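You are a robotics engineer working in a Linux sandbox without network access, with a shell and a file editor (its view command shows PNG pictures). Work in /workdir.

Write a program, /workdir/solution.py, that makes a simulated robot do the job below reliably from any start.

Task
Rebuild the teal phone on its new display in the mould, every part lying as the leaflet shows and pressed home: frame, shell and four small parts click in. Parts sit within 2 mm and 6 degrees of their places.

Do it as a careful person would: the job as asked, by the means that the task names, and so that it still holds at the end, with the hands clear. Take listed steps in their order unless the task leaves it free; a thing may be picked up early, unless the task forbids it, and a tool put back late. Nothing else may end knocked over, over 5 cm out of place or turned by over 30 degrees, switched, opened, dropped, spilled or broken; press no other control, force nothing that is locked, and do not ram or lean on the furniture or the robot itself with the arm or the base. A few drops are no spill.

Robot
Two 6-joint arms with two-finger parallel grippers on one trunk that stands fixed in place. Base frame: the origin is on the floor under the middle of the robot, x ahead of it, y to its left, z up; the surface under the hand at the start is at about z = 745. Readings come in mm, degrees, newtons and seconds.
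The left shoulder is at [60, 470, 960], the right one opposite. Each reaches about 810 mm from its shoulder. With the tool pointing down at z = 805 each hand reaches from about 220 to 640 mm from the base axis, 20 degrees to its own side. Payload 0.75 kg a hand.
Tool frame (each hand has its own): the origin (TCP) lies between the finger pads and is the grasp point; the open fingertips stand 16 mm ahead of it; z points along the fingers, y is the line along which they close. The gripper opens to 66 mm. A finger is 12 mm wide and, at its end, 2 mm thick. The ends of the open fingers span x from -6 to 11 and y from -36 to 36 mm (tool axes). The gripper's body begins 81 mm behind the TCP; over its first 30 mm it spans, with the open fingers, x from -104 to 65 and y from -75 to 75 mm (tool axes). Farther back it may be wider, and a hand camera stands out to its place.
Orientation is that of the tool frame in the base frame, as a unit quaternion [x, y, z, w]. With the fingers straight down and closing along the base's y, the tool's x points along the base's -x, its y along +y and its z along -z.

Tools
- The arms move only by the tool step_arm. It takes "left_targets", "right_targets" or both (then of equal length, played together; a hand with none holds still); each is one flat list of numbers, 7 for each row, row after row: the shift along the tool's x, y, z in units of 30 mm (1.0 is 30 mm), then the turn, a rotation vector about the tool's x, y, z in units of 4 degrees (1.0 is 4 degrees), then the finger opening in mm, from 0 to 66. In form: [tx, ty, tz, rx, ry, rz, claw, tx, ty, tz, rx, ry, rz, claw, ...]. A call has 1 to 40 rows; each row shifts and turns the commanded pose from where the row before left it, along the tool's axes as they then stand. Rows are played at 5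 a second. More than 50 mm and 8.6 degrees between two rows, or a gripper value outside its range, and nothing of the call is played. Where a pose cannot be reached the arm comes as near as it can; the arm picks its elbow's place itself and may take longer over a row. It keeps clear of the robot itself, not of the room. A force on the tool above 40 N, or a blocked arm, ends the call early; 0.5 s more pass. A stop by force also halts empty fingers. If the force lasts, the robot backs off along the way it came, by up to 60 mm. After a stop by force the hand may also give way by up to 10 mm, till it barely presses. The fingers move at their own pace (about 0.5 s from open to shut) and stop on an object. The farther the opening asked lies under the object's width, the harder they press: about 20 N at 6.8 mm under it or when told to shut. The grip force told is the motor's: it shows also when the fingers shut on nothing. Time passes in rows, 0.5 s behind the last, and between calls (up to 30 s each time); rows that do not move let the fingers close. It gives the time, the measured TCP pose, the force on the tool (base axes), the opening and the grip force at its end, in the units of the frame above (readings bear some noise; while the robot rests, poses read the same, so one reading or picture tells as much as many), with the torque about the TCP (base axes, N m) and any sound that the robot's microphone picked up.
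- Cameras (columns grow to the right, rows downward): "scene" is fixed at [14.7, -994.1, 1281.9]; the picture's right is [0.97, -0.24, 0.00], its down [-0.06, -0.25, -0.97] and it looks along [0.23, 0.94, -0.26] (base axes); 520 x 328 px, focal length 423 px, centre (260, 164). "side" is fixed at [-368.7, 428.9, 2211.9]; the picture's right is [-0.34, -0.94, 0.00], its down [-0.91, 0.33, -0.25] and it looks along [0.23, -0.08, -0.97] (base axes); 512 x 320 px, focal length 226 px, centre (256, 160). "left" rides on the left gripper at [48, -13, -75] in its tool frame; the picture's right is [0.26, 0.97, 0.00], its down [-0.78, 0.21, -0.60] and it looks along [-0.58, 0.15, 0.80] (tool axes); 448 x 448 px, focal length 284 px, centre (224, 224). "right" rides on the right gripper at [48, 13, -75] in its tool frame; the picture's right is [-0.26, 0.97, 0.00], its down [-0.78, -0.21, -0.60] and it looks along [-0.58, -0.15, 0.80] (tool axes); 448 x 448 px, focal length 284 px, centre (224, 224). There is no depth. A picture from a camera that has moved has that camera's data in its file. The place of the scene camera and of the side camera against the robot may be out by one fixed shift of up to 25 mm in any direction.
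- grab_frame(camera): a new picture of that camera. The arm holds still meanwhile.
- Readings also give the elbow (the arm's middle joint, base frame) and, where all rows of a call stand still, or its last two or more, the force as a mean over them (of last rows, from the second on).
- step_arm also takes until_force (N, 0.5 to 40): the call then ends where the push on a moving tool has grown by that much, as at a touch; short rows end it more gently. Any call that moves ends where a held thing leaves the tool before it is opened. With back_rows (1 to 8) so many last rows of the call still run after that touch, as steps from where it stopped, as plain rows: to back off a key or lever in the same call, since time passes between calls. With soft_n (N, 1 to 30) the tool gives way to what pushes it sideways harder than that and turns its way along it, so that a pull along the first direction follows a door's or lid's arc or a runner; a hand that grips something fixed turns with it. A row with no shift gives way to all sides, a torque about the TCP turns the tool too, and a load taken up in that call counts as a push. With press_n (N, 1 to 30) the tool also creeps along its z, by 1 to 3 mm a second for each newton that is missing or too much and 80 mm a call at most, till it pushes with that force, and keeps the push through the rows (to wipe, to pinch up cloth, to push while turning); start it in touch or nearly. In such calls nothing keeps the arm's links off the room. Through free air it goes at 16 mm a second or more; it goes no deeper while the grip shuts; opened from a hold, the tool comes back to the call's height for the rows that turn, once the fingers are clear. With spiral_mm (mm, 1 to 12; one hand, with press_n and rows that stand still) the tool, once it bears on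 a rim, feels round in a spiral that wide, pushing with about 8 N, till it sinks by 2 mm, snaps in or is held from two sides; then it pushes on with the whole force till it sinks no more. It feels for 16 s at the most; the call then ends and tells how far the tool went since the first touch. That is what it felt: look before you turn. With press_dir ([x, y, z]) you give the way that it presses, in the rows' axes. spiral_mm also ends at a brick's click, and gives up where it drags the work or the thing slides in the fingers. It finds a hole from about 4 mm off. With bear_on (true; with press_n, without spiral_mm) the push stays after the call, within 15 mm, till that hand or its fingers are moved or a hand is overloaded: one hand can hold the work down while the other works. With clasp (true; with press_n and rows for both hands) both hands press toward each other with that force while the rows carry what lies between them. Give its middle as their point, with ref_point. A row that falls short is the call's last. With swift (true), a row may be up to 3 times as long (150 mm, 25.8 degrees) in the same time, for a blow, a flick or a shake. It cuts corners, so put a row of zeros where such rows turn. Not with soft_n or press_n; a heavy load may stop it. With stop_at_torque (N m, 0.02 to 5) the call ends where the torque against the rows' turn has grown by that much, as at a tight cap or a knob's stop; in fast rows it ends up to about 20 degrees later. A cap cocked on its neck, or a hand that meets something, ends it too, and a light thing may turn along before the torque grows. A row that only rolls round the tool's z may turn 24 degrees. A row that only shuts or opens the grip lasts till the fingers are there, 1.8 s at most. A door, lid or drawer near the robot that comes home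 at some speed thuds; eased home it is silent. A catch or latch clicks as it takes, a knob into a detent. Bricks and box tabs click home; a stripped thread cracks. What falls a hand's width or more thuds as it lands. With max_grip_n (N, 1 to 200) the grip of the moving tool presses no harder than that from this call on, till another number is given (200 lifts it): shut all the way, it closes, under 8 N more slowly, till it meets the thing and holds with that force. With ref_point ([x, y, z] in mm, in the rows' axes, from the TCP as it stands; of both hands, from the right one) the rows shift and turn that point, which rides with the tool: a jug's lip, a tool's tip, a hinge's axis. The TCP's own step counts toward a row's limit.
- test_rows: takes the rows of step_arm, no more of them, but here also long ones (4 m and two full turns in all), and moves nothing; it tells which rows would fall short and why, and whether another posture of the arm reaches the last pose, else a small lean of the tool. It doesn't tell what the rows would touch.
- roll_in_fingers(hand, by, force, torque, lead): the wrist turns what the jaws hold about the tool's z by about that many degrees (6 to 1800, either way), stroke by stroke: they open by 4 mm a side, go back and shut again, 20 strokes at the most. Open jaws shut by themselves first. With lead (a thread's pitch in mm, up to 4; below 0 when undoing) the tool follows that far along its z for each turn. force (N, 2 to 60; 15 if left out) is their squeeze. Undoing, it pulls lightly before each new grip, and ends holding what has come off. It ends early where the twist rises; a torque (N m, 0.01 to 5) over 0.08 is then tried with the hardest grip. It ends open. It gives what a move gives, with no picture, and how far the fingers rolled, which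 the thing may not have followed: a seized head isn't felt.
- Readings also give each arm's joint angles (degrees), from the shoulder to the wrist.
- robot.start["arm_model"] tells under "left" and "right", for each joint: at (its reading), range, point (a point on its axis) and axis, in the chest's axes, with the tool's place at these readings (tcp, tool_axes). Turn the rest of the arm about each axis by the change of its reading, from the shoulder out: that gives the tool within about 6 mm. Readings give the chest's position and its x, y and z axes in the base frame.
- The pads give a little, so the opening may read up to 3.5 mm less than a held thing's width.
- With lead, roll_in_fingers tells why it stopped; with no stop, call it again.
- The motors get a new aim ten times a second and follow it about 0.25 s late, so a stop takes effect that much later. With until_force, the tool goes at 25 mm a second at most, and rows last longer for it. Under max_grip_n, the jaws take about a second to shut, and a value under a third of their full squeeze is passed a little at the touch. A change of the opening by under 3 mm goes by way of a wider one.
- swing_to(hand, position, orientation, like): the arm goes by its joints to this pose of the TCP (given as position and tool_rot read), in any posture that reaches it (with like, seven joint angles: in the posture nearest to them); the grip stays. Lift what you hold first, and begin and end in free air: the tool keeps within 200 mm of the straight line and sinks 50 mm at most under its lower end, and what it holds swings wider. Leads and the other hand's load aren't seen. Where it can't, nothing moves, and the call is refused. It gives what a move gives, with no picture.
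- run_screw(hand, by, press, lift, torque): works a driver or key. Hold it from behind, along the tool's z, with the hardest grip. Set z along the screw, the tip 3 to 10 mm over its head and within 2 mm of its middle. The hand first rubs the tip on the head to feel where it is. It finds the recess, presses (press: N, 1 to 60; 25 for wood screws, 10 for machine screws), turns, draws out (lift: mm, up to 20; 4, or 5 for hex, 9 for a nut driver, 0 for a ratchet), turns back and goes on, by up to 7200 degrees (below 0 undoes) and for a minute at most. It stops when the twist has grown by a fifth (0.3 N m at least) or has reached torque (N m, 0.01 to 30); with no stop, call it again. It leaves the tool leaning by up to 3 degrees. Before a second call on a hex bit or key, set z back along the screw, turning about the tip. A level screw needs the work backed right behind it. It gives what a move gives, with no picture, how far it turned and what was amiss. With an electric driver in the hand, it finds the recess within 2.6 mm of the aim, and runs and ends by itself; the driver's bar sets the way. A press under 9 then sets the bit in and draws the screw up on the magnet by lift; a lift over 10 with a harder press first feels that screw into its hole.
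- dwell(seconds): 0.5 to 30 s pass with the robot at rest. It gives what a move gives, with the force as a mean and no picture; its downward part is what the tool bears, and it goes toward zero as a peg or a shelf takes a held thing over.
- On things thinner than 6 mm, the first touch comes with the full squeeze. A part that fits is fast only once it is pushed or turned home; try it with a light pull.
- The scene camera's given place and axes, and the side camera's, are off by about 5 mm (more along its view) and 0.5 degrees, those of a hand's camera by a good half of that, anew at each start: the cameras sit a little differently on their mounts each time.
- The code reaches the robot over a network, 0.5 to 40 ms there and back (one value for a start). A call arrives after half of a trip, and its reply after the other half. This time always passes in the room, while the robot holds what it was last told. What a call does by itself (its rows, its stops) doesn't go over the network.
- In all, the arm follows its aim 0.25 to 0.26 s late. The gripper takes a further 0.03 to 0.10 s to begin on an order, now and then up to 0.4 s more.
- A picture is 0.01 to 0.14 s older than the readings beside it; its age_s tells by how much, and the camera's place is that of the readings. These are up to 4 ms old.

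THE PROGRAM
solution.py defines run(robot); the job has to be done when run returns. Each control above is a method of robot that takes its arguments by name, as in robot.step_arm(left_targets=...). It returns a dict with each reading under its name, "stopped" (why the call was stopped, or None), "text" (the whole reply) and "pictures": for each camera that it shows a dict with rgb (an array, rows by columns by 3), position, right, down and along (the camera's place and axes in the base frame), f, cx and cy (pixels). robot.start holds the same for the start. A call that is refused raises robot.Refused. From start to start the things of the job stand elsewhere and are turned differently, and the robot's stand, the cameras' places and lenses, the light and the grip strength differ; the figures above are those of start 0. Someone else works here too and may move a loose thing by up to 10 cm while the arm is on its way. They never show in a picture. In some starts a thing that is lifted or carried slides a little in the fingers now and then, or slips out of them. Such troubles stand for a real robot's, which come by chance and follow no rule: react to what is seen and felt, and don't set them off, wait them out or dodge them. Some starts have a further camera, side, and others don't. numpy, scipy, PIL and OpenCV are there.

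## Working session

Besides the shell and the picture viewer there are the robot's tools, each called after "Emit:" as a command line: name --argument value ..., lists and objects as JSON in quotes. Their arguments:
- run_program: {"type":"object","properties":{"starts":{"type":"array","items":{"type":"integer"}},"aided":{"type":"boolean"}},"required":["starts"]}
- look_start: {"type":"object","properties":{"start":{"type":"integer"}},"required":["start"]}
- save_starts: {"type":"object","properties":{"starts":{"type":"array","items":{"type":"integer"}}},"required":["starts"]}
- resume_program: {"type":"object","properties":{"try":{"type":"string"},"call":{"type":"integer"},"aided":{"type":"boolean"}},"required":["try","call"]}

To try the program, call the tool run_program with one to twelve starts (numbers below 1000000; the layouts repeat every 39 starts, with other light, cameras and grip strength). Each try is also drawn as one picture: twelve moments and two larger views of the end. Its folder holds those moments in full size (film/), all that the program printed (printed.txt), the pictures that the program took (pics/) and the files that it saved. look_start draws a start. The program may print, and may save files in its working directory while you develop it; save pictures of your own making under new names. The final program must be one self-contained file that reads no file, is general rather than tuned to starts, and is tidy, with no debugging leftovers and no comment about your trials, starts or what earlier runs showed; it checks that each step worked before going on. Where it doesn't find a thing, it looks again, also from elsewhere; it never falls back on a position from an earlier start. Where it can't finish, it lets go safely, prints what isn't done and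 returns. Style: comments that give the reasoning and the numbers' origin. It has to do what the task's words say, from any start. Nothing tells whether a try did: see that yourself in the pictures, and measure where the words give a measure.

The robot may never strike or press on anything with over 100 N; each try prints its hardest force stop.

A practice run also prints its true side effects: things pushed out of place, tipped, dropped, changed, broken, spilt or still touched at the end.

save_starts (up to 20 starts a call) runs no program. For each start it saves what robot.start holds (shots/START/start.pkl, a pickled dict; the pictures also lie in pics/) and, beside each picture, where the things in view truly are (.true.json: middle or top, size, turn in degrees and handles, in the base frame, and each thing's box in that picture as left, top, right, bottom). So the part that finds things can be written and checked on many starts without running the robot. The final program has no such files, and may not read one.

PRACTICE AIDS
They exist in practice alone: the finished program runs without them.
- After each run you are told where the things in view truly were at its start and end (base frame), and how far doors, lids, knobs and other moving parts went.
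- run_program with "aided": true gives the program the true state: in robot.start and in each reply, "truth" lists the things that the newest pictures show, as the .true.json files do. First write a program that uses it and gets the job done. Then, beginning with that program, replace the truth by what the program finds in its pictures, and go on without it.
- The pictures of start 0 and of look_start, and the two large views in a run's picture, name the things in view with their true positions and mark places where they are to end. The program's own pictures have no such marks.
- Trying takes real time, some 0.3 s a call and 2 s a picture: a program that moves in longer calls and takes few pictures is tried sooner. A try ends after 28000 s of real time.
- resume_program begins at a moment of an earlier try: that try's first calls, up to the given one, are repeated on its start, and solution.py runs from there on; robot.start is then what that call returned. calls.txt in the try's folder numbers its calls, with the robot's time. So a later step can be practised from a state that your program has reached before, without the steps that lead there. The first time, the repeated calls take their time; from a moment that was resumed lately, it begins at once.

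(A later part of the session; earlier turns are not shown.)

```bash
cd /workdir && ls && cat mk.sh && cat src/a_base.py src/b_arm.py
```

```text
__pycache__
an2.py
an3.py
an4.py
an5.py
arm0.py
ba.py
cr.py
dev.py
e1.py
e2.py
e3.py
e4.py
fing.pkl
fing.py
fing2.py
geo.py
kin.py
lf.py
lm.py
mk.sh
mont.py
o2.py
o3.py
ortho.py
pics
plot.py
reg.pkl
reg.py
reg.txt
reg2.pkl
runs
sh.py
shots
solution.py
src
start0
t.py
t1.py
t_cal.py
t_joint.py
t_search.py
tab.py
tr.py
v
x1.py
x2.py
x3.py
#!/bin/sh
cd /workdir; cat src/a_base.py src/b_arm.py src/c_model.py src/d_things.py src/e_vision.py src/f_hand.py src/g_bench.py "$@" > solution.py; python3 -m py_compile solution.py
from collections import namedtuple

import cv2
import numpy as np
from scipy.spatial.transform import Rotation

# ---------------------------------------------------------------- poses (4x4 matrices, mm and degrees)


def turn(vector):
    return Rotation.from_rotvec(vector, degrees=True).as_matrix()


def turn_of(matrix):
    return Rotation.from_matrix(matrix[:3, :3]).as_rotvec(degrees=True)


def pose(position=(0, 0, 0), axes=np.eye(3)):
    out = np.eye(4)
    out[:3, :3], out[:3, 3] = axes, position
    return out


def flat(x=0, y=0, z=0, yaw=0):
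    return pose((x, y, z), turn((0, 0, yaw)))


def inv(p):
    return pose(-p[:3, :3].T @ p[:3, 3], p[:3, :3].T)


def carry(p, points):
    return np.asarray(points, float) @ p[:3, :3].T + p[:3, 3]


def twist(p):
    """A small pose as six numbers: shift and rotation vector."""
    return np.r_[p[:3, 3], turn_of(p)]


def untwist(six):
    return pose(six[:3], turn(six[3:]))


def yaw_of(p):
    return np.degrees(np.arctan2(p[1, 0], p[0, 0]))


def wrap(angle, period=360):
    return (angle + period / 2) % period - period / 2


norm = np.linalg.norm

# ---------------------------------------------------------------- the arms

# Link lengths and joint ranges as robot.start['arm_model'] gives them; all joints are counted as on the right arm.
UPPER_ARM, FOREARM, HAND = np.array([59.55, 0, 300]), 300, 199.7
LOWEST, HIGHEST = np.array([-175, -104, 2, -175, -105, -175]), np.array([175, 70, 178, 175, 126, 175])
STIFFNESS = np.array([1.5, 4.6, 3.9, 0.3, 0.8, 0.2])  # N m for each degree that a joint trails its command
STICTION = np.array([0.15, 0.6, 0.4, 0.12, 0.2, 0.25])  # degrees that its command must lead before a joint turns
DOWN = turn((0, 180, 0))


class Arm:
    """One arm as its readings tell it, and the pose it was last commanded to."""

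    def __init__(self, robot, side):
        self.robot, self.side = robot, side
        self.mirror = 1 if side == 'right' else -1
        self.shoulder = np.array(robot.start['chest position']) + (60, -470 * self.mirror, 0)
        self.grip, self.heard = 66, ''
        self.note(robot.start)
        self.command = self.pose

    def note(self, reply):
        name = self.side + '_'
        self.pose = pose(reply[name + 'position'], Rotation.from_quat(reply[name + 'tool_rot']).as_matrix())
        self.force, self.opening = np.array(reply[name + 'contact_force']), reply[name + 'opening']
        self.stopped, self.reply = reply.get('stopped'), reply

    def forward(self, joints):
        """The tool's pose at these joint angles."""
        upper = pose(self.shoulder, turn((0, 0, joints[0])) @ turn((0, joints[1], 0)))
        wrist = pose((0, 0, FOREARM), Rotation.from_euler('ZYZ', joints[3:], degrees=True).as_matrix())
        return upper @ pose(UPPER_ARM, turn((0, joints[2], 0))) @ wrist @ flat(z=HAND)

    def gearing(self, joints, point):
        """How the tool shifts at this point, and turns, for a degree of each joint."""
        back = inv(self.forward(joints)) @ pose(point)
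        return np.array([twist(pose(-point) @ self.forward(joints + k) @ back) * 100 for k in np.eye(6) / 100]).T

    def joints(self, tool):
        """Joint angles for a tool pose, elbow up; None beyond the arm's stretch."""
        wrist = tool[:3, 3] - HAND * tool[:3, 2] - self.shoulder
        upper, crank = norm(UPPER_ARM), np.arctan2(UPPER_ARM[0], UPPER_ARM[2])
        cosine = (wrist @ wrist - upper ** 2 - FOREARM ** 2) / (2 * upper * FOREARM)
        if cosine > 1:
            return None
        bend = np.arccos(cosine)
        rise = np.arctan2(norm(wrist[:2]), wrist[2]) - np.arctan2(FOREARM * np.sin(bend), upper + FOREARM * cosine)
        waist, shoulder, elbow = np.degrees([np.arctan2(wrist[1], wrist[0]), rise - crank, bend + crank])
        forearm = turn((0, 0, waist)) @ turn((0, shoulder + elbow, 0))
        return np.r_[waist, shoulder, elbow, Rotation.from_matrix(forearm.T @ tool[:3, :3]).as_euler('ZYZ', degrees=True)]

    def spare(self, tool):
        """How far (mm) the wrist stays within the arm's stretch; small too where a joint nears its end."""
        joints = self.joints(tool)
        stretch = norm(UPPER_ARM) + FOREARM - norm(tool[:3, 3] - HAND * tool[:3, 2] - self.shoulder)
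        if joints is None:
            return stretch
        return min(stretch, 4 * min((joints - LOWEST).min(), (HIGHEST - joints).min(), joints[4] - 8))

    def outward(self, point):
        """The level direction from the shoulder to a point."""
        way = (point - self.shoulder) * (1, 1, 0)
        return way / norm(way)

    def play(self, poses, **options):
        """Command these poses, a row each."""
        rows = []
        for step in poses:
            rows += [*twist(inv(self.command) @ step) / (30, 30, 30, 4, 4, 4), self.grip]
            self.command = step
        self.note(self.robot.step_arm(**{self.side + '_targets': [float(x) for x in rows]}, **options))
        if self.stopped:
            self.command = self.pose

    def line(self, goal, pace=45):
        """Rows along a straight line from the present command, at most pace mm and 7 degrees each."""
        start = self.command
        roll = self.joints(goal)[5] - self.joints(start)[5]  # the way round that keeps the last joint in its range
        shift, tilt = goal[:3, 3] - start[:3, 3], turn_of(goal @ flat(yaw=-roll) @ inv(start))
        count = int(np.clip(np.ceil(max(norm(shift) / pace, norm(tilt + roll * start[:3, 2]) / 7)), 1, 38))
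        return [pose(start[:3, 3] + shift * k, turn(tilt * k) @ start[:3, :3] @ turn((0, 0, roll * k)))
                for k in np.arange(1, count + 1) / count]

    def swing(self, goal):
        self.note(self.robot.swing_to(hand=self.side, position=goal[:3, 3].tolist(),
                                      orientation=Rotation.from_matrix(goal[:3, :3]).as_quat().tolist()))
        self.command = goal
```

```bash
cd /workdir && cat src/c_model.py src/d_things.py
```

```text
# ---------------------------------------------------------------- shapes


def outline(x, y, length, width, radius, spacing=None):
    """Points round a rounded rectangle, anticlockwise, with their outward normals.

    Without spacing these are the polygon's corners; with it, evenly spread samples of its edge."""
    radius = min(radius, length / 2, width / 2)
    half = np.array([length / 2 - radius, width / 2 - radius])
    corners = half * np.array([[1, 1], [-1, 1], [-1, -1], [1, -1], [1, 1]])
    points, normals = [], []
    for k in range(4):
        if spacing:
            arc = round(radius * np.pi / 2 / spacing + 0.2)
            side = round(norm(corners[k + 1] - corners[k]) / spacing)
            angles = k + (np.arange(arc) + 0.5) / max(arc, 1)
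            steps = (np.arange(side) + 1) / (side + 1)
        else:
            angles, steps = k + np.linspace(0, 1, 6 if radius else 1), []
        for angle, step in [(a, 0) for a in angles] + [(k + 1, s) for s in steps]:
            normal = np.array([np.cos(angle * np.pi / 2), np.sin(angle * np.pi / 2)])
            points.append(corners[k] + step * (corners[k + 1] - corners[k]) + radius * normal)
            normals.append(normal)
    return np.reshape(points, (-1, 2)) + (x, y), np.reshape(normals, (-1, 2))


def lifted(points, z):
    return np.c_[points, np.full(len(points), float(z))]


class Slab:
    """An upright block with a rounded-rectangle plan; with wall it is a rim round a pocket.

    edges names the edges that are crisp enough to measure on: t(op), f(oot), i(nner top), j (inner foot)."""

    def __init__(self, x, y, length, width, radius, z0, z1, top, side=None, wall=0, edges='t'):
        self.plan, self.z0, self.z1, self.wall, self.edges = (x, y, length, width, radius), z0, z1, wall, edges
        self.top, self.side = top, side or tuple(0.55 * c for c in top)
        inner = (x, y, length - 2 * wall, width - 2 * wall, max(radius - wall, 0.01 * radius))
        outer = outline(*self.plan)[0]
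        self.lids, self.flanks = [lifted(outer, z1)], []
        rings = [outer]
        if wall:
            hole = outline(*inner)[0]
            rings.append(hole[::-1])
            self.lids = [lifted([outer[k - 1], outer[k], hole[k], hole[k - 1]], z1) for k in range(len(outer))]
        if z1 > z0:
            self.flanks = [np.r_[lifted([r[k - 1], r[k]], z0), lifted([r[k], r[k - 1]], z1)]
                           for r in rings for k in range(len(r))]
        spacing = np.clip((length + width) / 30, 1.2, 3)
        samples = [np.zeros((0, 7))]
        for kind in edges:
            points, normals = outline(*(inner if kind in 'ij' else self.plan), spacing)
            normals = -normals if kind in 'ij' else normals
            foot = kind in 'fj'
            samples.append(np.c_[lifted(points, z0 if foot else z1), lifted(normals, 0), np.full(len(points), foot)])
        self.samples = np.concatenate(samples)

GREEN, BLUE, BEIGE = (66, 115, 64), (88, 120, 150), (170, 163, 145)
METAL, GREY, DARK, BLACK = (175, 175, 170), (135, 138, 146), (58, 58, 62), (25, 25, 25)
RED, ORANGE, YELLOW, GOLD, TEAL = (135, 48, 42), (175, 105, 55), (200, 160, 45), (175, 140, 55), (42, 105, 118)
BOARD, NAVY, PALE, IVORY = (48, 95, 58), (45, 52, 115), (170, 174, 182), (200, 195, 175)


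def mark(x, y, length, width, z, colour, radius=0, edges='t'):
    return Slab(x, y, length, width, radius, z, z, colour, edges=edges)


def disc(x, y, diameter, z, colour, edges='t'):
    return mark(x, y, diameter, diameter, z, colour, diameter / 2, edges)


SHAPES = dict(
    display=[Slab(0, 0, 127.4, 58.7, 6.8, 0, 1.7, BLACK, BLACK, edges='tf'), mark(0, 0, 125.1, 56.1, 1.7, METAL, 5.5),
             mark(6, -4, 72.4, 8, 1.7, ORANGE), mark(51, 1, 18, 38.2, 1.7, (215, 140, 95)),
             mark(-33.2, -4, 6, 10.1, 1.7, YELLOW), mark(51.5, 10, 9, 12.1, 1.7, (70, 120, 170))],
    frame=[Slab(0, 0, 128.2, 59.2, 7, 0, 0.7, BLACK, BLACK, edges='tf'), mark(0, 0, 120.1, 52, 0.7, GREY, 1),
           mark(8.2, 0, 55.6, 52, 0.7, PALE, edges=''), mark(48.2, 0, 24.6, 52.4, 0.7, DARK),
           mark(-34.9, -9.1, 12, 13.1, 0.7, ORANGE), mark(-33.7, 18.3, 4.9, 5.2, 0.7, (160, 142, 40)),
           mark(8.4, 10.4, 36, 5.3, 0.7, (200, 204, 208)), mark(8.4, -10.4, 36, 5.3, 0.7, (200, 204, 208)),
           Slab(0, 0, 125.3, 55.7, 5, 0.7, 1.8, BLACK, BLACK, wall=1.6, edges='i')],
    shell=[Slab(0, 0, 128.3, 59.4, 7.3, 0, 5.6, TEAL, edges='tf'), disc(-39.6, 0.2, 4.1, 5.6, IVORY),
           disc(-39.5, 14, 13.6, 6.7, DARK)],
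    vib=[Slab(0, 0, 8.4, 8.4, 4.2, 0, 3.1, METAL), disc(0, 0, 6.3, 3.45, (45, 85, 160))],
    ear=[Slab(0, 0, 6.5, 13.5, 0, 0, 3, METAL), mark(0, 0, 4, 11, 3.45, (140, 38, 35))],
    selfie=[Slab(0, 0, 8, 8, 0, 0, 2.9, (45, 45, 45), edges='tf'), disc(0, 0, 2.9, 5, (25, 32, 70))],
    jack=[Slab(0, 0, 13.7, 6.5, 0, 0, 4.1, IVORY, (150, 150, 135), edges='tf'), mark(5.4, 0, 2.4, 6.1, 4.1, DARK)],
    cam=[Slab(0, 0, 11, 11, 0, 0, 2.8, GOLD, edges='tf'),
         Slab(0, 0, 8.3, 8.3, 4.15, 2.8, 3.7, (50, 50, 52), BLACK, edges='tf')],
    shield=[Slab(0, 0, 17.3, 25.2, 0, 0, 1.8, METAL), mark(0, 0, 12, 20, 2.1, ORANGE)],
    speaker=[Slab(0, 0, 19, 13, 0, 0, 4, (45, 45, 45), edges='tf'), mark(0, 0, 12.9, 8.8, 4, METAL)],
    glass=[Slab(0, 0, 12.5, 12.5, 6.25, 0, 2.4, METAL), disc(0, 0, 10.8, 2.6, BLACK)],
    main=[Slab(0, 0, 28, 50, 0, 0, 0.7, BOARD, edges='tf'),
          disc(9.9, 21, 5.2, 0.7, (205, 180, 110)), disc(9.9, -21, 5.2, 0.7, (205, 180, 110)),
          disc(9.9, 21, 2.4, 0.7, DARK, ''), disc(9.9, -21, 2.4, 0.7, DARK, ''),
          Slab(-5.1, 14, 13.8, 13.8, 0, 0.7, 1.4, (140, 145, 120), wall=1.2, edges='ti'),
          Slab(10.1, 0, 3.2, 11.8, 0, 0.7, 2.2, DARK), Slab(-3.1, -9, 14.1, 22.2, 0, 0.7, 2, METAL),
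          mark(-3.1, -3.6, 12.1, 9.3, 2.2, DARK), mark(-3.1, -14.2, 12.1, 9.6, 2.2, DARK)],
    charge=[Slab(0, 0, 20, 22, 0, 0, 0.7, NAVY, edges='tf'),
            disc(-6, 7, 5.4, 0.7, (190, 165, 105)), disc(-6, -7, 5.4, 0.7, (190, 165, 105)),
            disc(-6, 7, 2.6, 0.7, DARK, ''), disc(-6, -7, 2.6, 0.7, DARK, ''),
            Slab(0.2, 6.7, 3.4, 3, 0, 0.7, 1.6, GOLD), Slab(6.4, -2, 6.6, 7.8, 0, 0.7, 3.2, METAL)],
    batt=[Slab(0, 0, 53, 43.1, 0, 0, 4.5, (50, 50, 50), edges='tf'), mark(-22.6, 0, 7.2, 41.3, 4.5, YELLOW)],
    modules=[Slab(0, 0, 206, 204, 6, 0, 4.5, BLUE, edges='tf')],
    panels=[Slab(0, 0, 150, 262, 6, 0, 4, BEIGE, edges='tf')],
    mould=[Slab(0, 0, 176, 106, 6, 0, 8.7, METAL, (60, 85, 55), edges='t'),
           Slab(0, 0, 116.4, 44, 0, 8.7, 17.2, RED, (35, 18, 15), edges='t')],
)

# Where the parts wait on their rests (the rests' own axes); all lie on pedestals whose tops are 13 mm up.
WAITING = dict(
    panels=dict(display=(0, -90), frame=(0, 0), shell=(0, 90)),
    modules=dict(vib=(-78, -78), ear=(-32, -78), selfie=(14, -78), jack=(66, -78), cam=(-78, -22), shield=(-26, -22),
                 speaker=(28, -22), glass=(80, -22), main=(-72, 56), charge=(-16, 56), batt=(58, 56)),
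    mould={})
STATIONS = list(WAITING)
PEDESTAL, TABLE = 13, 745

# The pedestals stand 1 mm inside their parts; the mould's posts only hide things, being too shiny to measure on.
for _station, _colour in (('modules', BLUE), ('panels', BEIGE)):
    SHAPES[_station] += [Slab(*at, *np.subtract(SHAPES[part][0].plan[2:4], 2), 0, 4.5, PEDESTAL, _colour, edges='')
                         for part, at in WAITING[_station].items()]
SHAPES['posts'] = [Slab(x * i, y * j, *size, 0, 8.7, 26, GREY, edges='')
                   for x, y, *size in ((50, 33, 12, 6), (67.4, 16, 6, 12)) for i in (-1, 1) for j in (-1, 1)]
```

```bash
cd /workdir && cat src/e_vision.py
```

```text
# ---------------------------------------------------------------- seeing

FINE = 4  # shapes are drawn this many times finer than the picture


class View:
    """One picture with its camera's pose, and what the shapes would look like in it."""

    def __init__(self, picture, camera=None):
        self.image = np.sqrt(picture['rgb'].astype(np.float32) + 12)  # evens out shadow and glare
        self.focal, self.centre = picture['f'], np.array([picture['cx'], picture['cy']]) - 0.5
        axes = np.array([picture['right'], picture['down'], picture['along']]).T
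        self.told = pose(picture['position'], Rotation.from_matrix(axes).as_matrix())
        self.camera = self.told if camera is None else camera
        self.size = np.array(self.image.shape[1::-1])
        self.hidden = np.zeros(self.image.shape[:2], np.uint8)

    def pixels(self, points):
        """Pixel positions of points given in the camera's frame."""
        return points[..., :2] / np.maximum(points[..., 2:], 1) * self.focal + self.centre

    def project(self, points):
        return self.pixels(carry(inv(self.camera), points))

    def is_clear(self, pixels, margin=0):
        """Whether these pixels lie in the picture and not behind the fingers."""
        inside = np.all((pixels >= margin) & (pixels <= self.size - 1 - margin), -1)
        u, v = np.moveaxis(np.clip(np.rint(pixels), 0, self.size - 1).astype(int), -1, 0)
        return inside & (self.hidden[v, u] == 0)

    def hide(self, points):
        """Leave out of account what lies behind the body with these corners."""
        hull = cv2.convexHull(np.rint(self.project(points)).astype(np.int32))
        cv2.polylines(cv2.fillConvexPoly(self.hidden, hull, 1), [hull], True, 1, 2)

    def draw(self, bodies, ground=GREEN, window=None):
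        """Paint (shape, pose) pairs in order. Gives the colours, and which slab shows at each fine pixel."""
        low, high = window if window is not None else (np.zeros(2, int), self.size)
        shape = tuple((high - low)[::-1] * FINE)
        colours, owner = np.empty(shape + (3,), np.uint8), np.zeros(shape, np.int16)
        colours[:] = ground
        number = 0
        for slabs, place in bodies:
            to_camera = inv(self.camera) @ place
            for slab in slabs:
                number += 1
                for faces, colour in ((slab.flanks, slab.side), (slab.lids, slab.top)):
                    if not len(faces):
                        continue
                    faces = carry(to_camera, faces)
                    fine = (self.pixels(faces) - low + 0.5) * FINE - 0.5
                    after = np.roll(fine, -1, 1)
                    facing = (fine[..., 0] * after[..., 1] - fine[..., 1] * after[..., 0]).sum(1) < 0
                    shown = (fine.max(1) > 0).all(1) & (fine.min(1) < shape[::-1]).all(1)
                    for polygon in np.rint(fine[facing & shown & (faces[..., 2].min(1) > 15)] * 16).astype(np.int32):
                        cv2.fillConvexPoly(colours, polygon, colour, shift=4)
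                        cv2.fillConvexPoly(owner, polygon, number, shift=4)
        small = cv2.resize(colours, tuple(high - low), interpolation=cv2.INTER_AREA).astype(np.float32)
        return np.sqrt(cv2.GaussianBlur(small, (0, 0), 0.7) + 12), owner


def cross_sections(image, pixels, normals, offsets):
    """The image's colours along each normal, averaged over three lines side by side."""
    along = normals[:, ::-1] * (1, -1)
    lines = pixels[:, None] + normals[:, None] * offsets[:, None]
    return sum(cv2.remap(image, (lines + k * along[:, None]).astype(np.float32), None, cv2.INTER_LINEAR,
                         borderMode=cv2.BORDER_REPLICATE) for k in (-1, 0, 1)) / 3


class Edges:
    """Points on the shapes' visible edges, each with how well the picture matches at shifts across it."""

    def __init__(self, view, bodies, wanted, reach, ground=GREEN):
        rows, number = [np.zeros((0, 9))], 0
        for index, (slabs, place) in enumerate(bodies):
            for slab in slabs:
                number += 1
                if index in wanted:
                    s = slab.samples
                    rows.append(np.c_[carry(place, s[:, :3]), s[:, 3:6] @ place[:3, :3].T, s[:, 6],
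                                      np.tile((number, index), (len(s), 1))])
        rows = np.concatenate(rows)
        self.total = len(rows)
        points = carry(inv(view.camera), rows[:, :3])
        outward = rows[:, 3:6] @ view.camera[:3, :3]
        up = np.array([place[:3, 2] for _, place in bodies])[rows[:, 8].astype(int)] @ view.camera[:3, :3]
        pixels = view.pixels(points)
        normals = (view.pixels(points + np.cross(up, outward) * 0.1) - pixels)[:, ::-1] * (-1, 1)
        normals /= norm(normals, axis=1, keepdims=True) + 1e-9
        keep = (points[:, 2] > 20) & ((rows[:, 6] == 0) | ((outward * points).sum(1) < 0))
        for offset in (-2.5, 0, 2.5):
            keep &= view.is_clear(pixels + offset * normals, 1)
        self.shifts = np.arange(-reach, reach + 0.25, 0.5)
        self.scores = np.zeros((0, len(self.shifts)))
        if keep.any():
            low = np.maximum(pixels[keep].min(0).astype(int) - 8, 0)
            drawn, owner = view.draw(bodies, ground, (low, np.minimum(pixels[keep].max(0).astype(int) + 9, view.size)))
            u, v = np.rint((pixels[keep] - low + 0.5) * FINE - 0.5).astype(int).T
            model = cross_sections(drawn, pixels[keep] - low, normals[keep], np.arange(-6, 7) / 2)
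            model -= model.mean(1, keepdims=True)
            contrast = norm(model, axis=(1, 2))
            # An edge counts if nothing drawn later covers it and it stands out from what lies behind.
            shows = (cv2.dilate(owner, np.ones((5, 5)))[v, u] == rows[keep, 7]) & (contrast > 2)
            keep[keep] = shows
        self.points, self.pixels, self.normals = rows[keep, :3], pixels[keep], normals[keep]
        self.slab, self.body, self.rows = rows[keep, 7].astype(int), rows[keep, 8].astype(int), rows[keep]
        if keep.any():
            model, contrast = model[shows], contrast[shows, None]
            seen = cross_sections(view.image, self.pixels, self.normals, np.arange(-reach - 3, reach + 3.25, 0.5))
            seen = np.lib.stride_tricks.sliding_window_view(seen, 13, axis=1)
            seen = seen - seen.mean(3, keepdims=True)
            # Normalised correlation, damped where the picture is much fainter than the model.
            spread = np.sqrt((seen ** 2).sum((2, 3)) + 0.5 + (0.2 * contrast) ** 2)
            self.scores = np.einsum('nsck,nkc->ns', seen, model) / contrast / spread

    def match(self, expected, width):
        """For each point the best matching shift near the expected one, and a weight for it."""
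        s = self.scores
        peaks = (s[:, 1:-1] >= s[:, :-2]) & (s[:, 1:-1] >= s[:, 2:])
        merit = np.clip(s[:, 1:-1] - 0.4, 0, 1) ** 2 * peaks
        best = np.argmax(merit / (1 + ((self.shifts[1:-1] - expected[:, None]) / width) ** 2), 1)
        left, top, right = (s[np.arange(len(s)), best + k] for k in range(3))
        found = self.shifts[best + 1] + 0.25 * (right - left) / np.maximum(2 * top - left - right, 1e-6)
        found += 0.5 / FINE  # filled polygons come out half a fine pixel too large
        weight = merit[np.arange(len(s)), best] / 0.25 / (1 + ((found - expected) / width) ** 2) ** 2
        return np.where(weight > 0, found, expected), np.minimum(weight, 1)

    def slopes(self, view, pivot):
        """How far each point moves across its edge as its body shifts and turns in the pivot's frame."""
        to_camera = inv(view.camera) @ pivot
        local = carry(inv(pivot), self.points)
        points = carry(to_camera, local)
        pull = np.c_[self.normals, -(self.normals * points[:, :2]).sum(1) / points[:, 2]] * view.focal / points[:, 2:]
        pull = pull @ to_camera[:3, :3]
        return np.c_[pull, np.cross(local, pull) * np.pi / 180]


Fit = namedtuple('Fit', 'motion share count doubt')


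def spread(*deviations):
    return np.diag(np.square(deviations))


def align(view, bodies, wanted, pivot, leeway, reaches, ground=GREEN):
    """Find the motion of the wanted bodies, as one, that brings their edges onto the picture's.

    leeway: the covariance of their shift along and turn about the pivot's axes. reaches: pixels
    searched in each pass. Gives the motion, the share of the edge points that agree with it, their
    number, and the covariance that is left."""
    prior, motion = np.linalg.inv(leeway), np.eye(4)
    for reach in reaches:
        moved = [(slabs, motion @ place if k in wanted else place) for k, (slabs, place) in enumerate(bodies)]
        edges = Edges(view, moved, wanted, reach, ground)
        if len(edges.points) < 4:
            return Fit(motion, 0.0, 0, leeway)
        slopes, so_far, step = edges.slopes(view, motion @ pivot), twist(inv(pivot) @ motion @ pivot), np.zeros(6)
        for width in np.geomspace(reach, 0.7, 8):
            found, weight = edges.match(slopes @ step, width)
            weighted = slopes.T * weight / max(0.6, width / 2) ** 2  # edges are good to about 0.6 px
            information = weighted @ slopes + prior
            step = np.linalg.solve(information, weighted @ found - prior @ so_far)
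        motion = motion @ pivot @ untwist(step) @ inv(pivot)
    return Fit(motion, np.mean(weight > 0.15), np.sum(weight > 0.15), np.linalg.inv(information))


def from_above(view, plane, half, scale):
    """The picture laid onto a plane: a square map of this half width (mm) at scale mm a pixel."""
    ticks = np.arange(-round(half / scale), round(half / scale) + 1) * scale
    grid = np.stack(np.meshgrid(ticks, -ticks) + (np.zeros((len(ticks),) * 2),), -1)
    points = carry(inv(view.camera) @ plane, grid)
    pixels = view.pixels(points)
    coarser = scale * view.focal / norm(plane[:3, 3] - view.camera[:3, 3])
    image = cv2.GaussianBlur(view.image, (0, 0), coarser / 2) if coarser > 1.2 else view.image
    return cv2.remap(image, pixels.astype(np.float32), None, cv2.INTER_LINEAR), \
        view.is_clear(pixels) & (points[..., 2] > 20)


def search(view, bodies, centre, height, size, half, yaws, scale, ground=GREEN):
    """Slide and turn a drawing of the bodies (posed about their own origin) over the picture.

    They are sought within half of centre, their main face lying height above it; size is the radius
    that the drawing covers. Gives the best pose and its correlation."""
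    plane = flat(*centre[:2], centre[2] + height)
    seen, clear = from_above(view, plane, half + size, scale)
    backdrop = np.sqrt(np.array(ground, np.float32) + 12)
    seen = (seen - backdrop) * clear[..., None]
    n = 2 * round(size / scale) + 1
    above = View(dict(rgb=np.zeros((n, n, 3)), f=1e5 / scale, cx=n / 2, cy=n / 2, position=(0, 0, 1e5),
                      right=(1, 0, 0), down=(0, -1, 0), along=(0, 0, -1)))
    drawing = above.draw(bodies, ground)[0] - backdrop
    best = (-1, None)
    for yaw in yaws:
        turned = cv2.warpAffine(drawing, cv2.getRotationMatrix2D(((n - 1) / 2,) * 2, float(yaw), 1), (n, n))
        turned -= turned.mean((0, 1))
        region = cv2.dilate((np.abs(turned - turned[0, 0]).sum(2) > 0.3).astype(np.float32), np.ones((9, 9)))
        score = masked_correlation(seen, clear.astype(np.float32), turned, region)
        row, column = np.unravel_index(np.argmax(score), score.shape)
        if score[row, column] > best[0]:
            middle = (len(score) - 1) / 2
            best = score[row, column], flat(centre[0] + (column - middle) * scale,
                                            centre[1] - (row - middle) * scale, centre[2], yaw)
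    return best[1], best[0]


def masked_correlation(seen, clear, drawing, region):
    """Normalised correlation over the pixels that are both in the drawing's region and in clear view."""
    def slide(a, b):
        return cv2.matchTemplate(np.ascontiguousarray(a, np.float32), np.ascontiguousarray(b, np.float32), cv2.TM_CCORR)

    drawing = drawing * region[..., None]
    count = slide(clear, region) + 1
    product, seen_power = slide(seen, drawing), slide((seen ** 2).sum(2), region)
    drawn_power = slide(clear, (drawing ** 2).sum(2))
    for k in range(3):
        seen_sum, drawn_sum = slide(seen[..., k], region), slide(clear, drawing[..., k])
        product -= seen_sum * drawn_sum / count
        seen_power -= seen_sum ** 2 / count
        drawn_power -= drawn_sum ** 2 / count
    drawn_power = np.maximum(drawn_power, 0) + 1
    score = product / np.sqrt((np.maximum(seen_power, 0) + 0.1 * drawn_power) * drawn_power)
    return score * np.minimum(count / region.sum() / 0.7, 1)  # mostly hidden matches count less


def dark_edge(image, pixels, normals, reach):
    """How far along each normal the picture steps from finger black to something lighter, and by how much."""
    offsets = np.arange(-reach, reach + 0.1, 0.25)
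    grey = cross_sections(image, pixels, normals, offsets).mean(2)
    rise = (grey[:, 8:] - grey[:, :-8]) * (grey[:, :-8] < np.median(grey.min(1)) + 3.5)
    around = np.clip(rise.argmax(1), 5, rise.shape[1] - 6)[:, None] + np.arange(-5, 6)
    peak = np.take_along_axis(rise, around, 1)
    peak = np.maximum(peak - peak.max(1, keepdims=True) / 2, 0) + 1e-9
    return (peak * offsets[around + 4]).sum(1) / peak.sum(1), rise.max(1)
```

```bash
cd /workdir && cat src/f_hand.py
```

```text
# ---------------------------------------------------------------- the hands

# A finger as the hand camera shows it: tool x, distance out from the finger's inner face, tool z.
FINGER_EDGES = np.array([[(14.61, 15.36, -15), (8.08, 2.78, 15.83)], [(8.38, 0.02, 15.83), (-1.53, 0.02, 15.91)],
                         [(-1.53, 0.02, 15.91), (-17.7, 4.44, -30)]])
FINGER_BODY = np.array([(8.4, 0, 15.9), (8.1, 2.8, 15.9), (-1.5, 0, 15.9), (-1.5, 2.8, 15.9),
                        (22.4, 6.6, -52), (22.4, 30.5, -52), (-25.7, 6.6, -52), (-25.7, 30.5, -52)])
TIP = np.array([3.4, 0, 15.9])  # midway between the fingertips' ends


def on_finger(points, side, opening):
    return (points + (0, opening / 2, 0)) * (1, side, 1)


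class Hand(Arm):
    """An arm with its camera, and what it has learnt from its pictures.

    The readings are off by millimetres and degrees, mostly because each joint's zero is off. A Kalman filter
    follows these six errors together with the stations' places (x, y, z and yaw each). The waist's error is taken
    as nil, so each hand has places of its own."""

    def __init__(self, robot, side):
        super().__init__(robot, side)
        self.mount = inv(self.pose) @ View(robot.start['pictures'][side]).told
        self.bias, self.place = np.zeros(6), {}
        self.doubt = spread(0, 0.6, 0.6, 2.5, 2.5, 4, *[0] * 4 * len(STATIONS))
        self.local = np.eye(4)  # what the last picture showed beyond the joints' errors

    @property
    def tool(self):
        """Where the tool truly is."""
        return self.local @ self.forward(self.joints(self.pose) + self.bias)

    @property
    def tip(self):
        return carry(self.tool, TIP)

    def look(self):
        self.local = np.eye(4)
        view = View(self.robot.grab_frame(camera=self.side)['pictures'][self.side], self.tool @ self.mount)
        for side in (-1, 1):
            view.hide(carry(self.tool, on_finger(FINGER_BODY, side, self.opening)))
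        view.opening = self.grip
        return view

    def loosen(self, station, shift, yaw, height=0):
        """Allow for a station having moved by about so much."""
        k = 6 + 4 * STATIONS.index(station)
        self.doubt[k:k + 4, k:k + 4] += spread(shift, shift, height, yaw)

    def fix(self, view, station, bodies):
        """Learn from a picture of a station, given as bodies in its own axes. Tells whether it was recognised."""
        pivot, place, k = pose(self.tip), self.place[station], 6 + 4 * STATIONS.index(station)
        effect = np.zeros((6, len(self.doubt)))  # how the station seems to move with each unknown
        effect[:, :6] = -self.gearing(self.joints(self.pose) + self.bias, self.tip)
        effect[:3, k:k + 3], effect[5, k + 3] = np.eye(3), 1
        effect[:3, k + 3] = np.cross((0, 0, np.pi / 180), self.tip - place[:3, 3])
        leeway = effect @ self.doubt @ effect.T + spread(0.3, 0.3, 0.3, 0.15, 0.15, 0.15)
        pixels = 2 * np.sqrt(np.trace(leeway[:3, :3])) * view.focal / (view.camera[2, 3] - TABLE) + 3
        reaches = [reach for reach in (16, 9) if reach < 1.5 * pixels] + [5, 2]
        fit = align(view, [(slabs, place @ at) for slabs, at in bodies], range(len(bodies)), pivot, leeway, reaches)
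        seen = twist(inv(pivot) @ fit.motion @ pivot)
        log('fix', station, reaches[0], fit.share, fit.count, seen, 'sd', np.sqrt(np.diag(fit.doubt)))
        view.entry.update(station=station, cam=inv(fit.motion @ place) @ view.camera, bodies=bodies, share=fit.share)
        if fit.share < 0.55 or fit.count < 12:
            return False
        gain = self.doubt @ effect.T @ np.linalg.inv(leeway)
        step, tool = gain @ seen, inv(fit.motion @ place) @ self.tool
        # Large steps are good only to first order, and the joints' errors change a little with posture.
        self.doubt += spread(*0.1 * step) - gain @ (leeway - fit.doubt) @ gain.T
        self.doubt[1:6, 1:6] += 0.01 ** 2 * np.eye(5)
        self.bias += step[:6]
        for name, change in zip(STATIONS, step[6:].reshape(-1, 4)):
            if name in self.place:
                self.place[name] = flat(*self.place[name][:3, 3] + change[:3], yaw_of(self.place[name]) + change[3])
        self.local = np.eye(4)
        self.local = self.place[station] @ tool @ inv(self.tool)
        view.camera = self.tool @ self.mount
        return True

    def calibrate(self, views):
        """Fit the camera's place on the hand to the fingers' outlines. Gives the share of them that it explains."""
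        steps = np.linspace(0.12, 0.88, 12)[:, None, None]
        samples = (FINGER_EDGES[:, 0] * (1 - steps) + FINGER_EDGES[:, 1] * steps).reshape(-1, 3)
        ahead = samples + 0.01 * np.tile(FINGER_EDGES[:, 1] - FINGER_EDGES[:, 0], (len(steps), 1))
        prior, change = np.diag(1 / np.square([3, 3, 3, 0.3, 0.3, 0.3])), np.zeros(6)
        for reach in (30, 20, 12, 6, 3, 3):
            slopes, found = [], []
            for view, side in ((view, side) for view in views for side in (-1, 1)):
                def pixels(points, extra=0):
                    return view.pixels(carry(inv(self.mount @ untwist(change + extra)), on_finger(points, side, view.opening)))
                at = pixels(samples)
                normals = (pixels(ahead) - at)[:, ::-1] * (-side, side)
                normals /= norm(normals, axis=1, keepdims=True)
                shift, strength = dark_edge(view.image, at, normals, reach)
                keep = (strength > 1.2) & np.all((at > 2) & (at < view.size - 3), 1)
                slopes.append(np.array([((pixels(samples, k) - at) * normals).sum(1) * 100 for k in np.eye(6) / 100]).T[keep])
                found.append(shift[keep])
            slopes, found, step = np.concatenate(slopes), np.concatenate(found), np.zeros(6)
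            for width in np.geomspace(reach, max(reach / 8, 0.3), 8):
                weighted = slopes.T / (1 + ((found - slopes @ step) / width) ** 2) / width ** 2
                step = np.linalg.solve(weighted @ slopes + prior, weighted @ found - prior @ change)
            change += step
        share = np.sum(np.abs(found - slopes @ step) < 0.5) / (2 * len(views) * len(samples))
        if share > 0.75:
            self.mount = self.mount @ untwist(change)
        return share

    def lag(self):
        """How far each joint trails its command."""
        return self.joints(self.command) - self.joints(self.pose)

    def aim(self, goal):
        """The command that brings the tool to goal if the joints trail their commands as they do now."""
        return self.forward(self.joints(inv(self.local) @ goal) - self.bias + self.lag())

    def move(self, goal, pace=45, rest=0, **options):
        rows = self.line(self.aim(goal), pace)
        self.play(rows + rows[-1:] * rest, **options)

    def travel(self, goal, clear=TABLE + 110):
        """Go to a pose far off, keeping the fingertips at least this high on the way."""
        start, end = self.command, self.aim(goal)
        rows = []
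        for stop in (flat(z=max(0, clear - self.tip[2])) @ start, flat(z=max(0, clear - carry(goal, TIP)[2])) @ end, end):
            if norm(twist(inv(self.command) @ stop)) > 1e-6:
                rows += self.line(stop)
                self.command = stop
        self.command = start
        rows += [end]
        for k in range(0, len(rows), 40):
            self.play(rows[k:k + 40])

    def shift(self, way, pace=45, **options):
        self.play(self.line(flat(*way) @ self.command, pace), **options)

    def fingers(self, opening, force=200):
        self.grip = float(np.clip(opening, 0, 66))
        self.play([self.command], max_grip_n=force)

    def bearings(self, point):
        """Level directions at a point, inward and sideways, and how far the tool goes each way for a mm of descent.

        On this slant shoulder, elbow and waist all keep turning one way, so none of them sticks. Going inward
        at twice the rate, the shoulder would stand still."""
        outward, reach = self.outward(point), norm((point - self.shoulder)[:2])
        elbow_alone = np.tan(np.arccos(min(reach / (norm(UPPER_ARM) + FOREARM), 0.97)))
        return np.array([-outward, self.mirror * np.cross((0, 0, 1), outward)]), np.array([min(0.3, elbow_alone / 2), 0.2])

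    def slant(self, point):
        ways, rates = self.bearings(point)
        return rates @ ways - (0, 0, 1)

    def above(self, goal, height):
        return flat(*-height * self.slant(goal[:3, 3])) @ goal

    def edge_down(self, drop, aside):
        """One short step down, and as nearly so far aside as no joint has to turn back for."""
        ways, rates = self.bearings(self.tip)
        end = flat(*np.clip(ways @ aside, 0, 2.2 * drop * rates) @ ways - (0, 0, drop)) @ self.command
        # The arm ignores changes of under 1 mm; a brief lift within the joints' stiction makes it take notice.
        self.play([flat(z=2.3) @ end, end] if drop < 2.2 else self.line(end, 4))

    def creep(self, goal, height=0):
        """Come down the slant towards goal, to this height over it or until something is in the way."""
        target, slant, stalled = carry(goal, TIP), self.slant(goal[:3, 3]), 0
        for _ in range(25):
            before = self.tip
            left = before[2] - target[2]
            if left < height + 0.25 or stalled > 2.5:
                break
            drop = np.clip(0.45 * (left - height), 0.6, 4)
            self.edge_down(drop, drop * slant + 0.8 * (target - left * slant - before))
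            stalled = stalled + drop if before[2] - self.tip[2] < 0.2 * drop else 0
        self.relax()
        return self.tip[2] - target[2]

    def relax(self):
        """After a descent, take the joints' commands back to the middle of their stiction, where they don't creep on."""
        self.play([self.forward(self.joints(self.command) - STICTION * (self.mirror, 1, 1, 0, -1, self.mirror))])

    def rise(self, height):
        """Go straight up from rest. Shoulder and wrist are first brought to the brink of turning, to start together."""
        brink = self.forward(self.joints(self.command) - STICTION * (0, 1, 0, 0, -1, 0))
        self.play([brink] + [flat(z=z) @ brink for z in (3, 6, *np.linspace(10, height, 3))])

    def pushing(self, force):
        """The command that makes the fingertips push straight down with this much more force."""
        torques = self.gearing(self.joints(self.pose), carry(self.pose, TIP))[2] * -force * 180 / np.pi / 1000
        return self.forward(self.joints(self.command) + torques / STIFFNESS)

    def vantage(self, point, distance):
        """A tool pose that shows point in the free part of the picture, leaning outward as far as reach demands."""
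        outward = self.outward(point)
        ray = self.mount[:3, :3] @ (0, -0.2, 1)
        for lean in range(0, 60, 5):
            axes = turn((0, 0, np.degrees(np.arctan2(outward[1], outward[0])))) @ turn((0, -lean, 0)) @ DOWN
            tool = pose(point - axes @ (self.mount[:3, 3] + distance * ray / norm(ray)), axes)
            if self.spare(tool) > 35:
                break
        return tool
```

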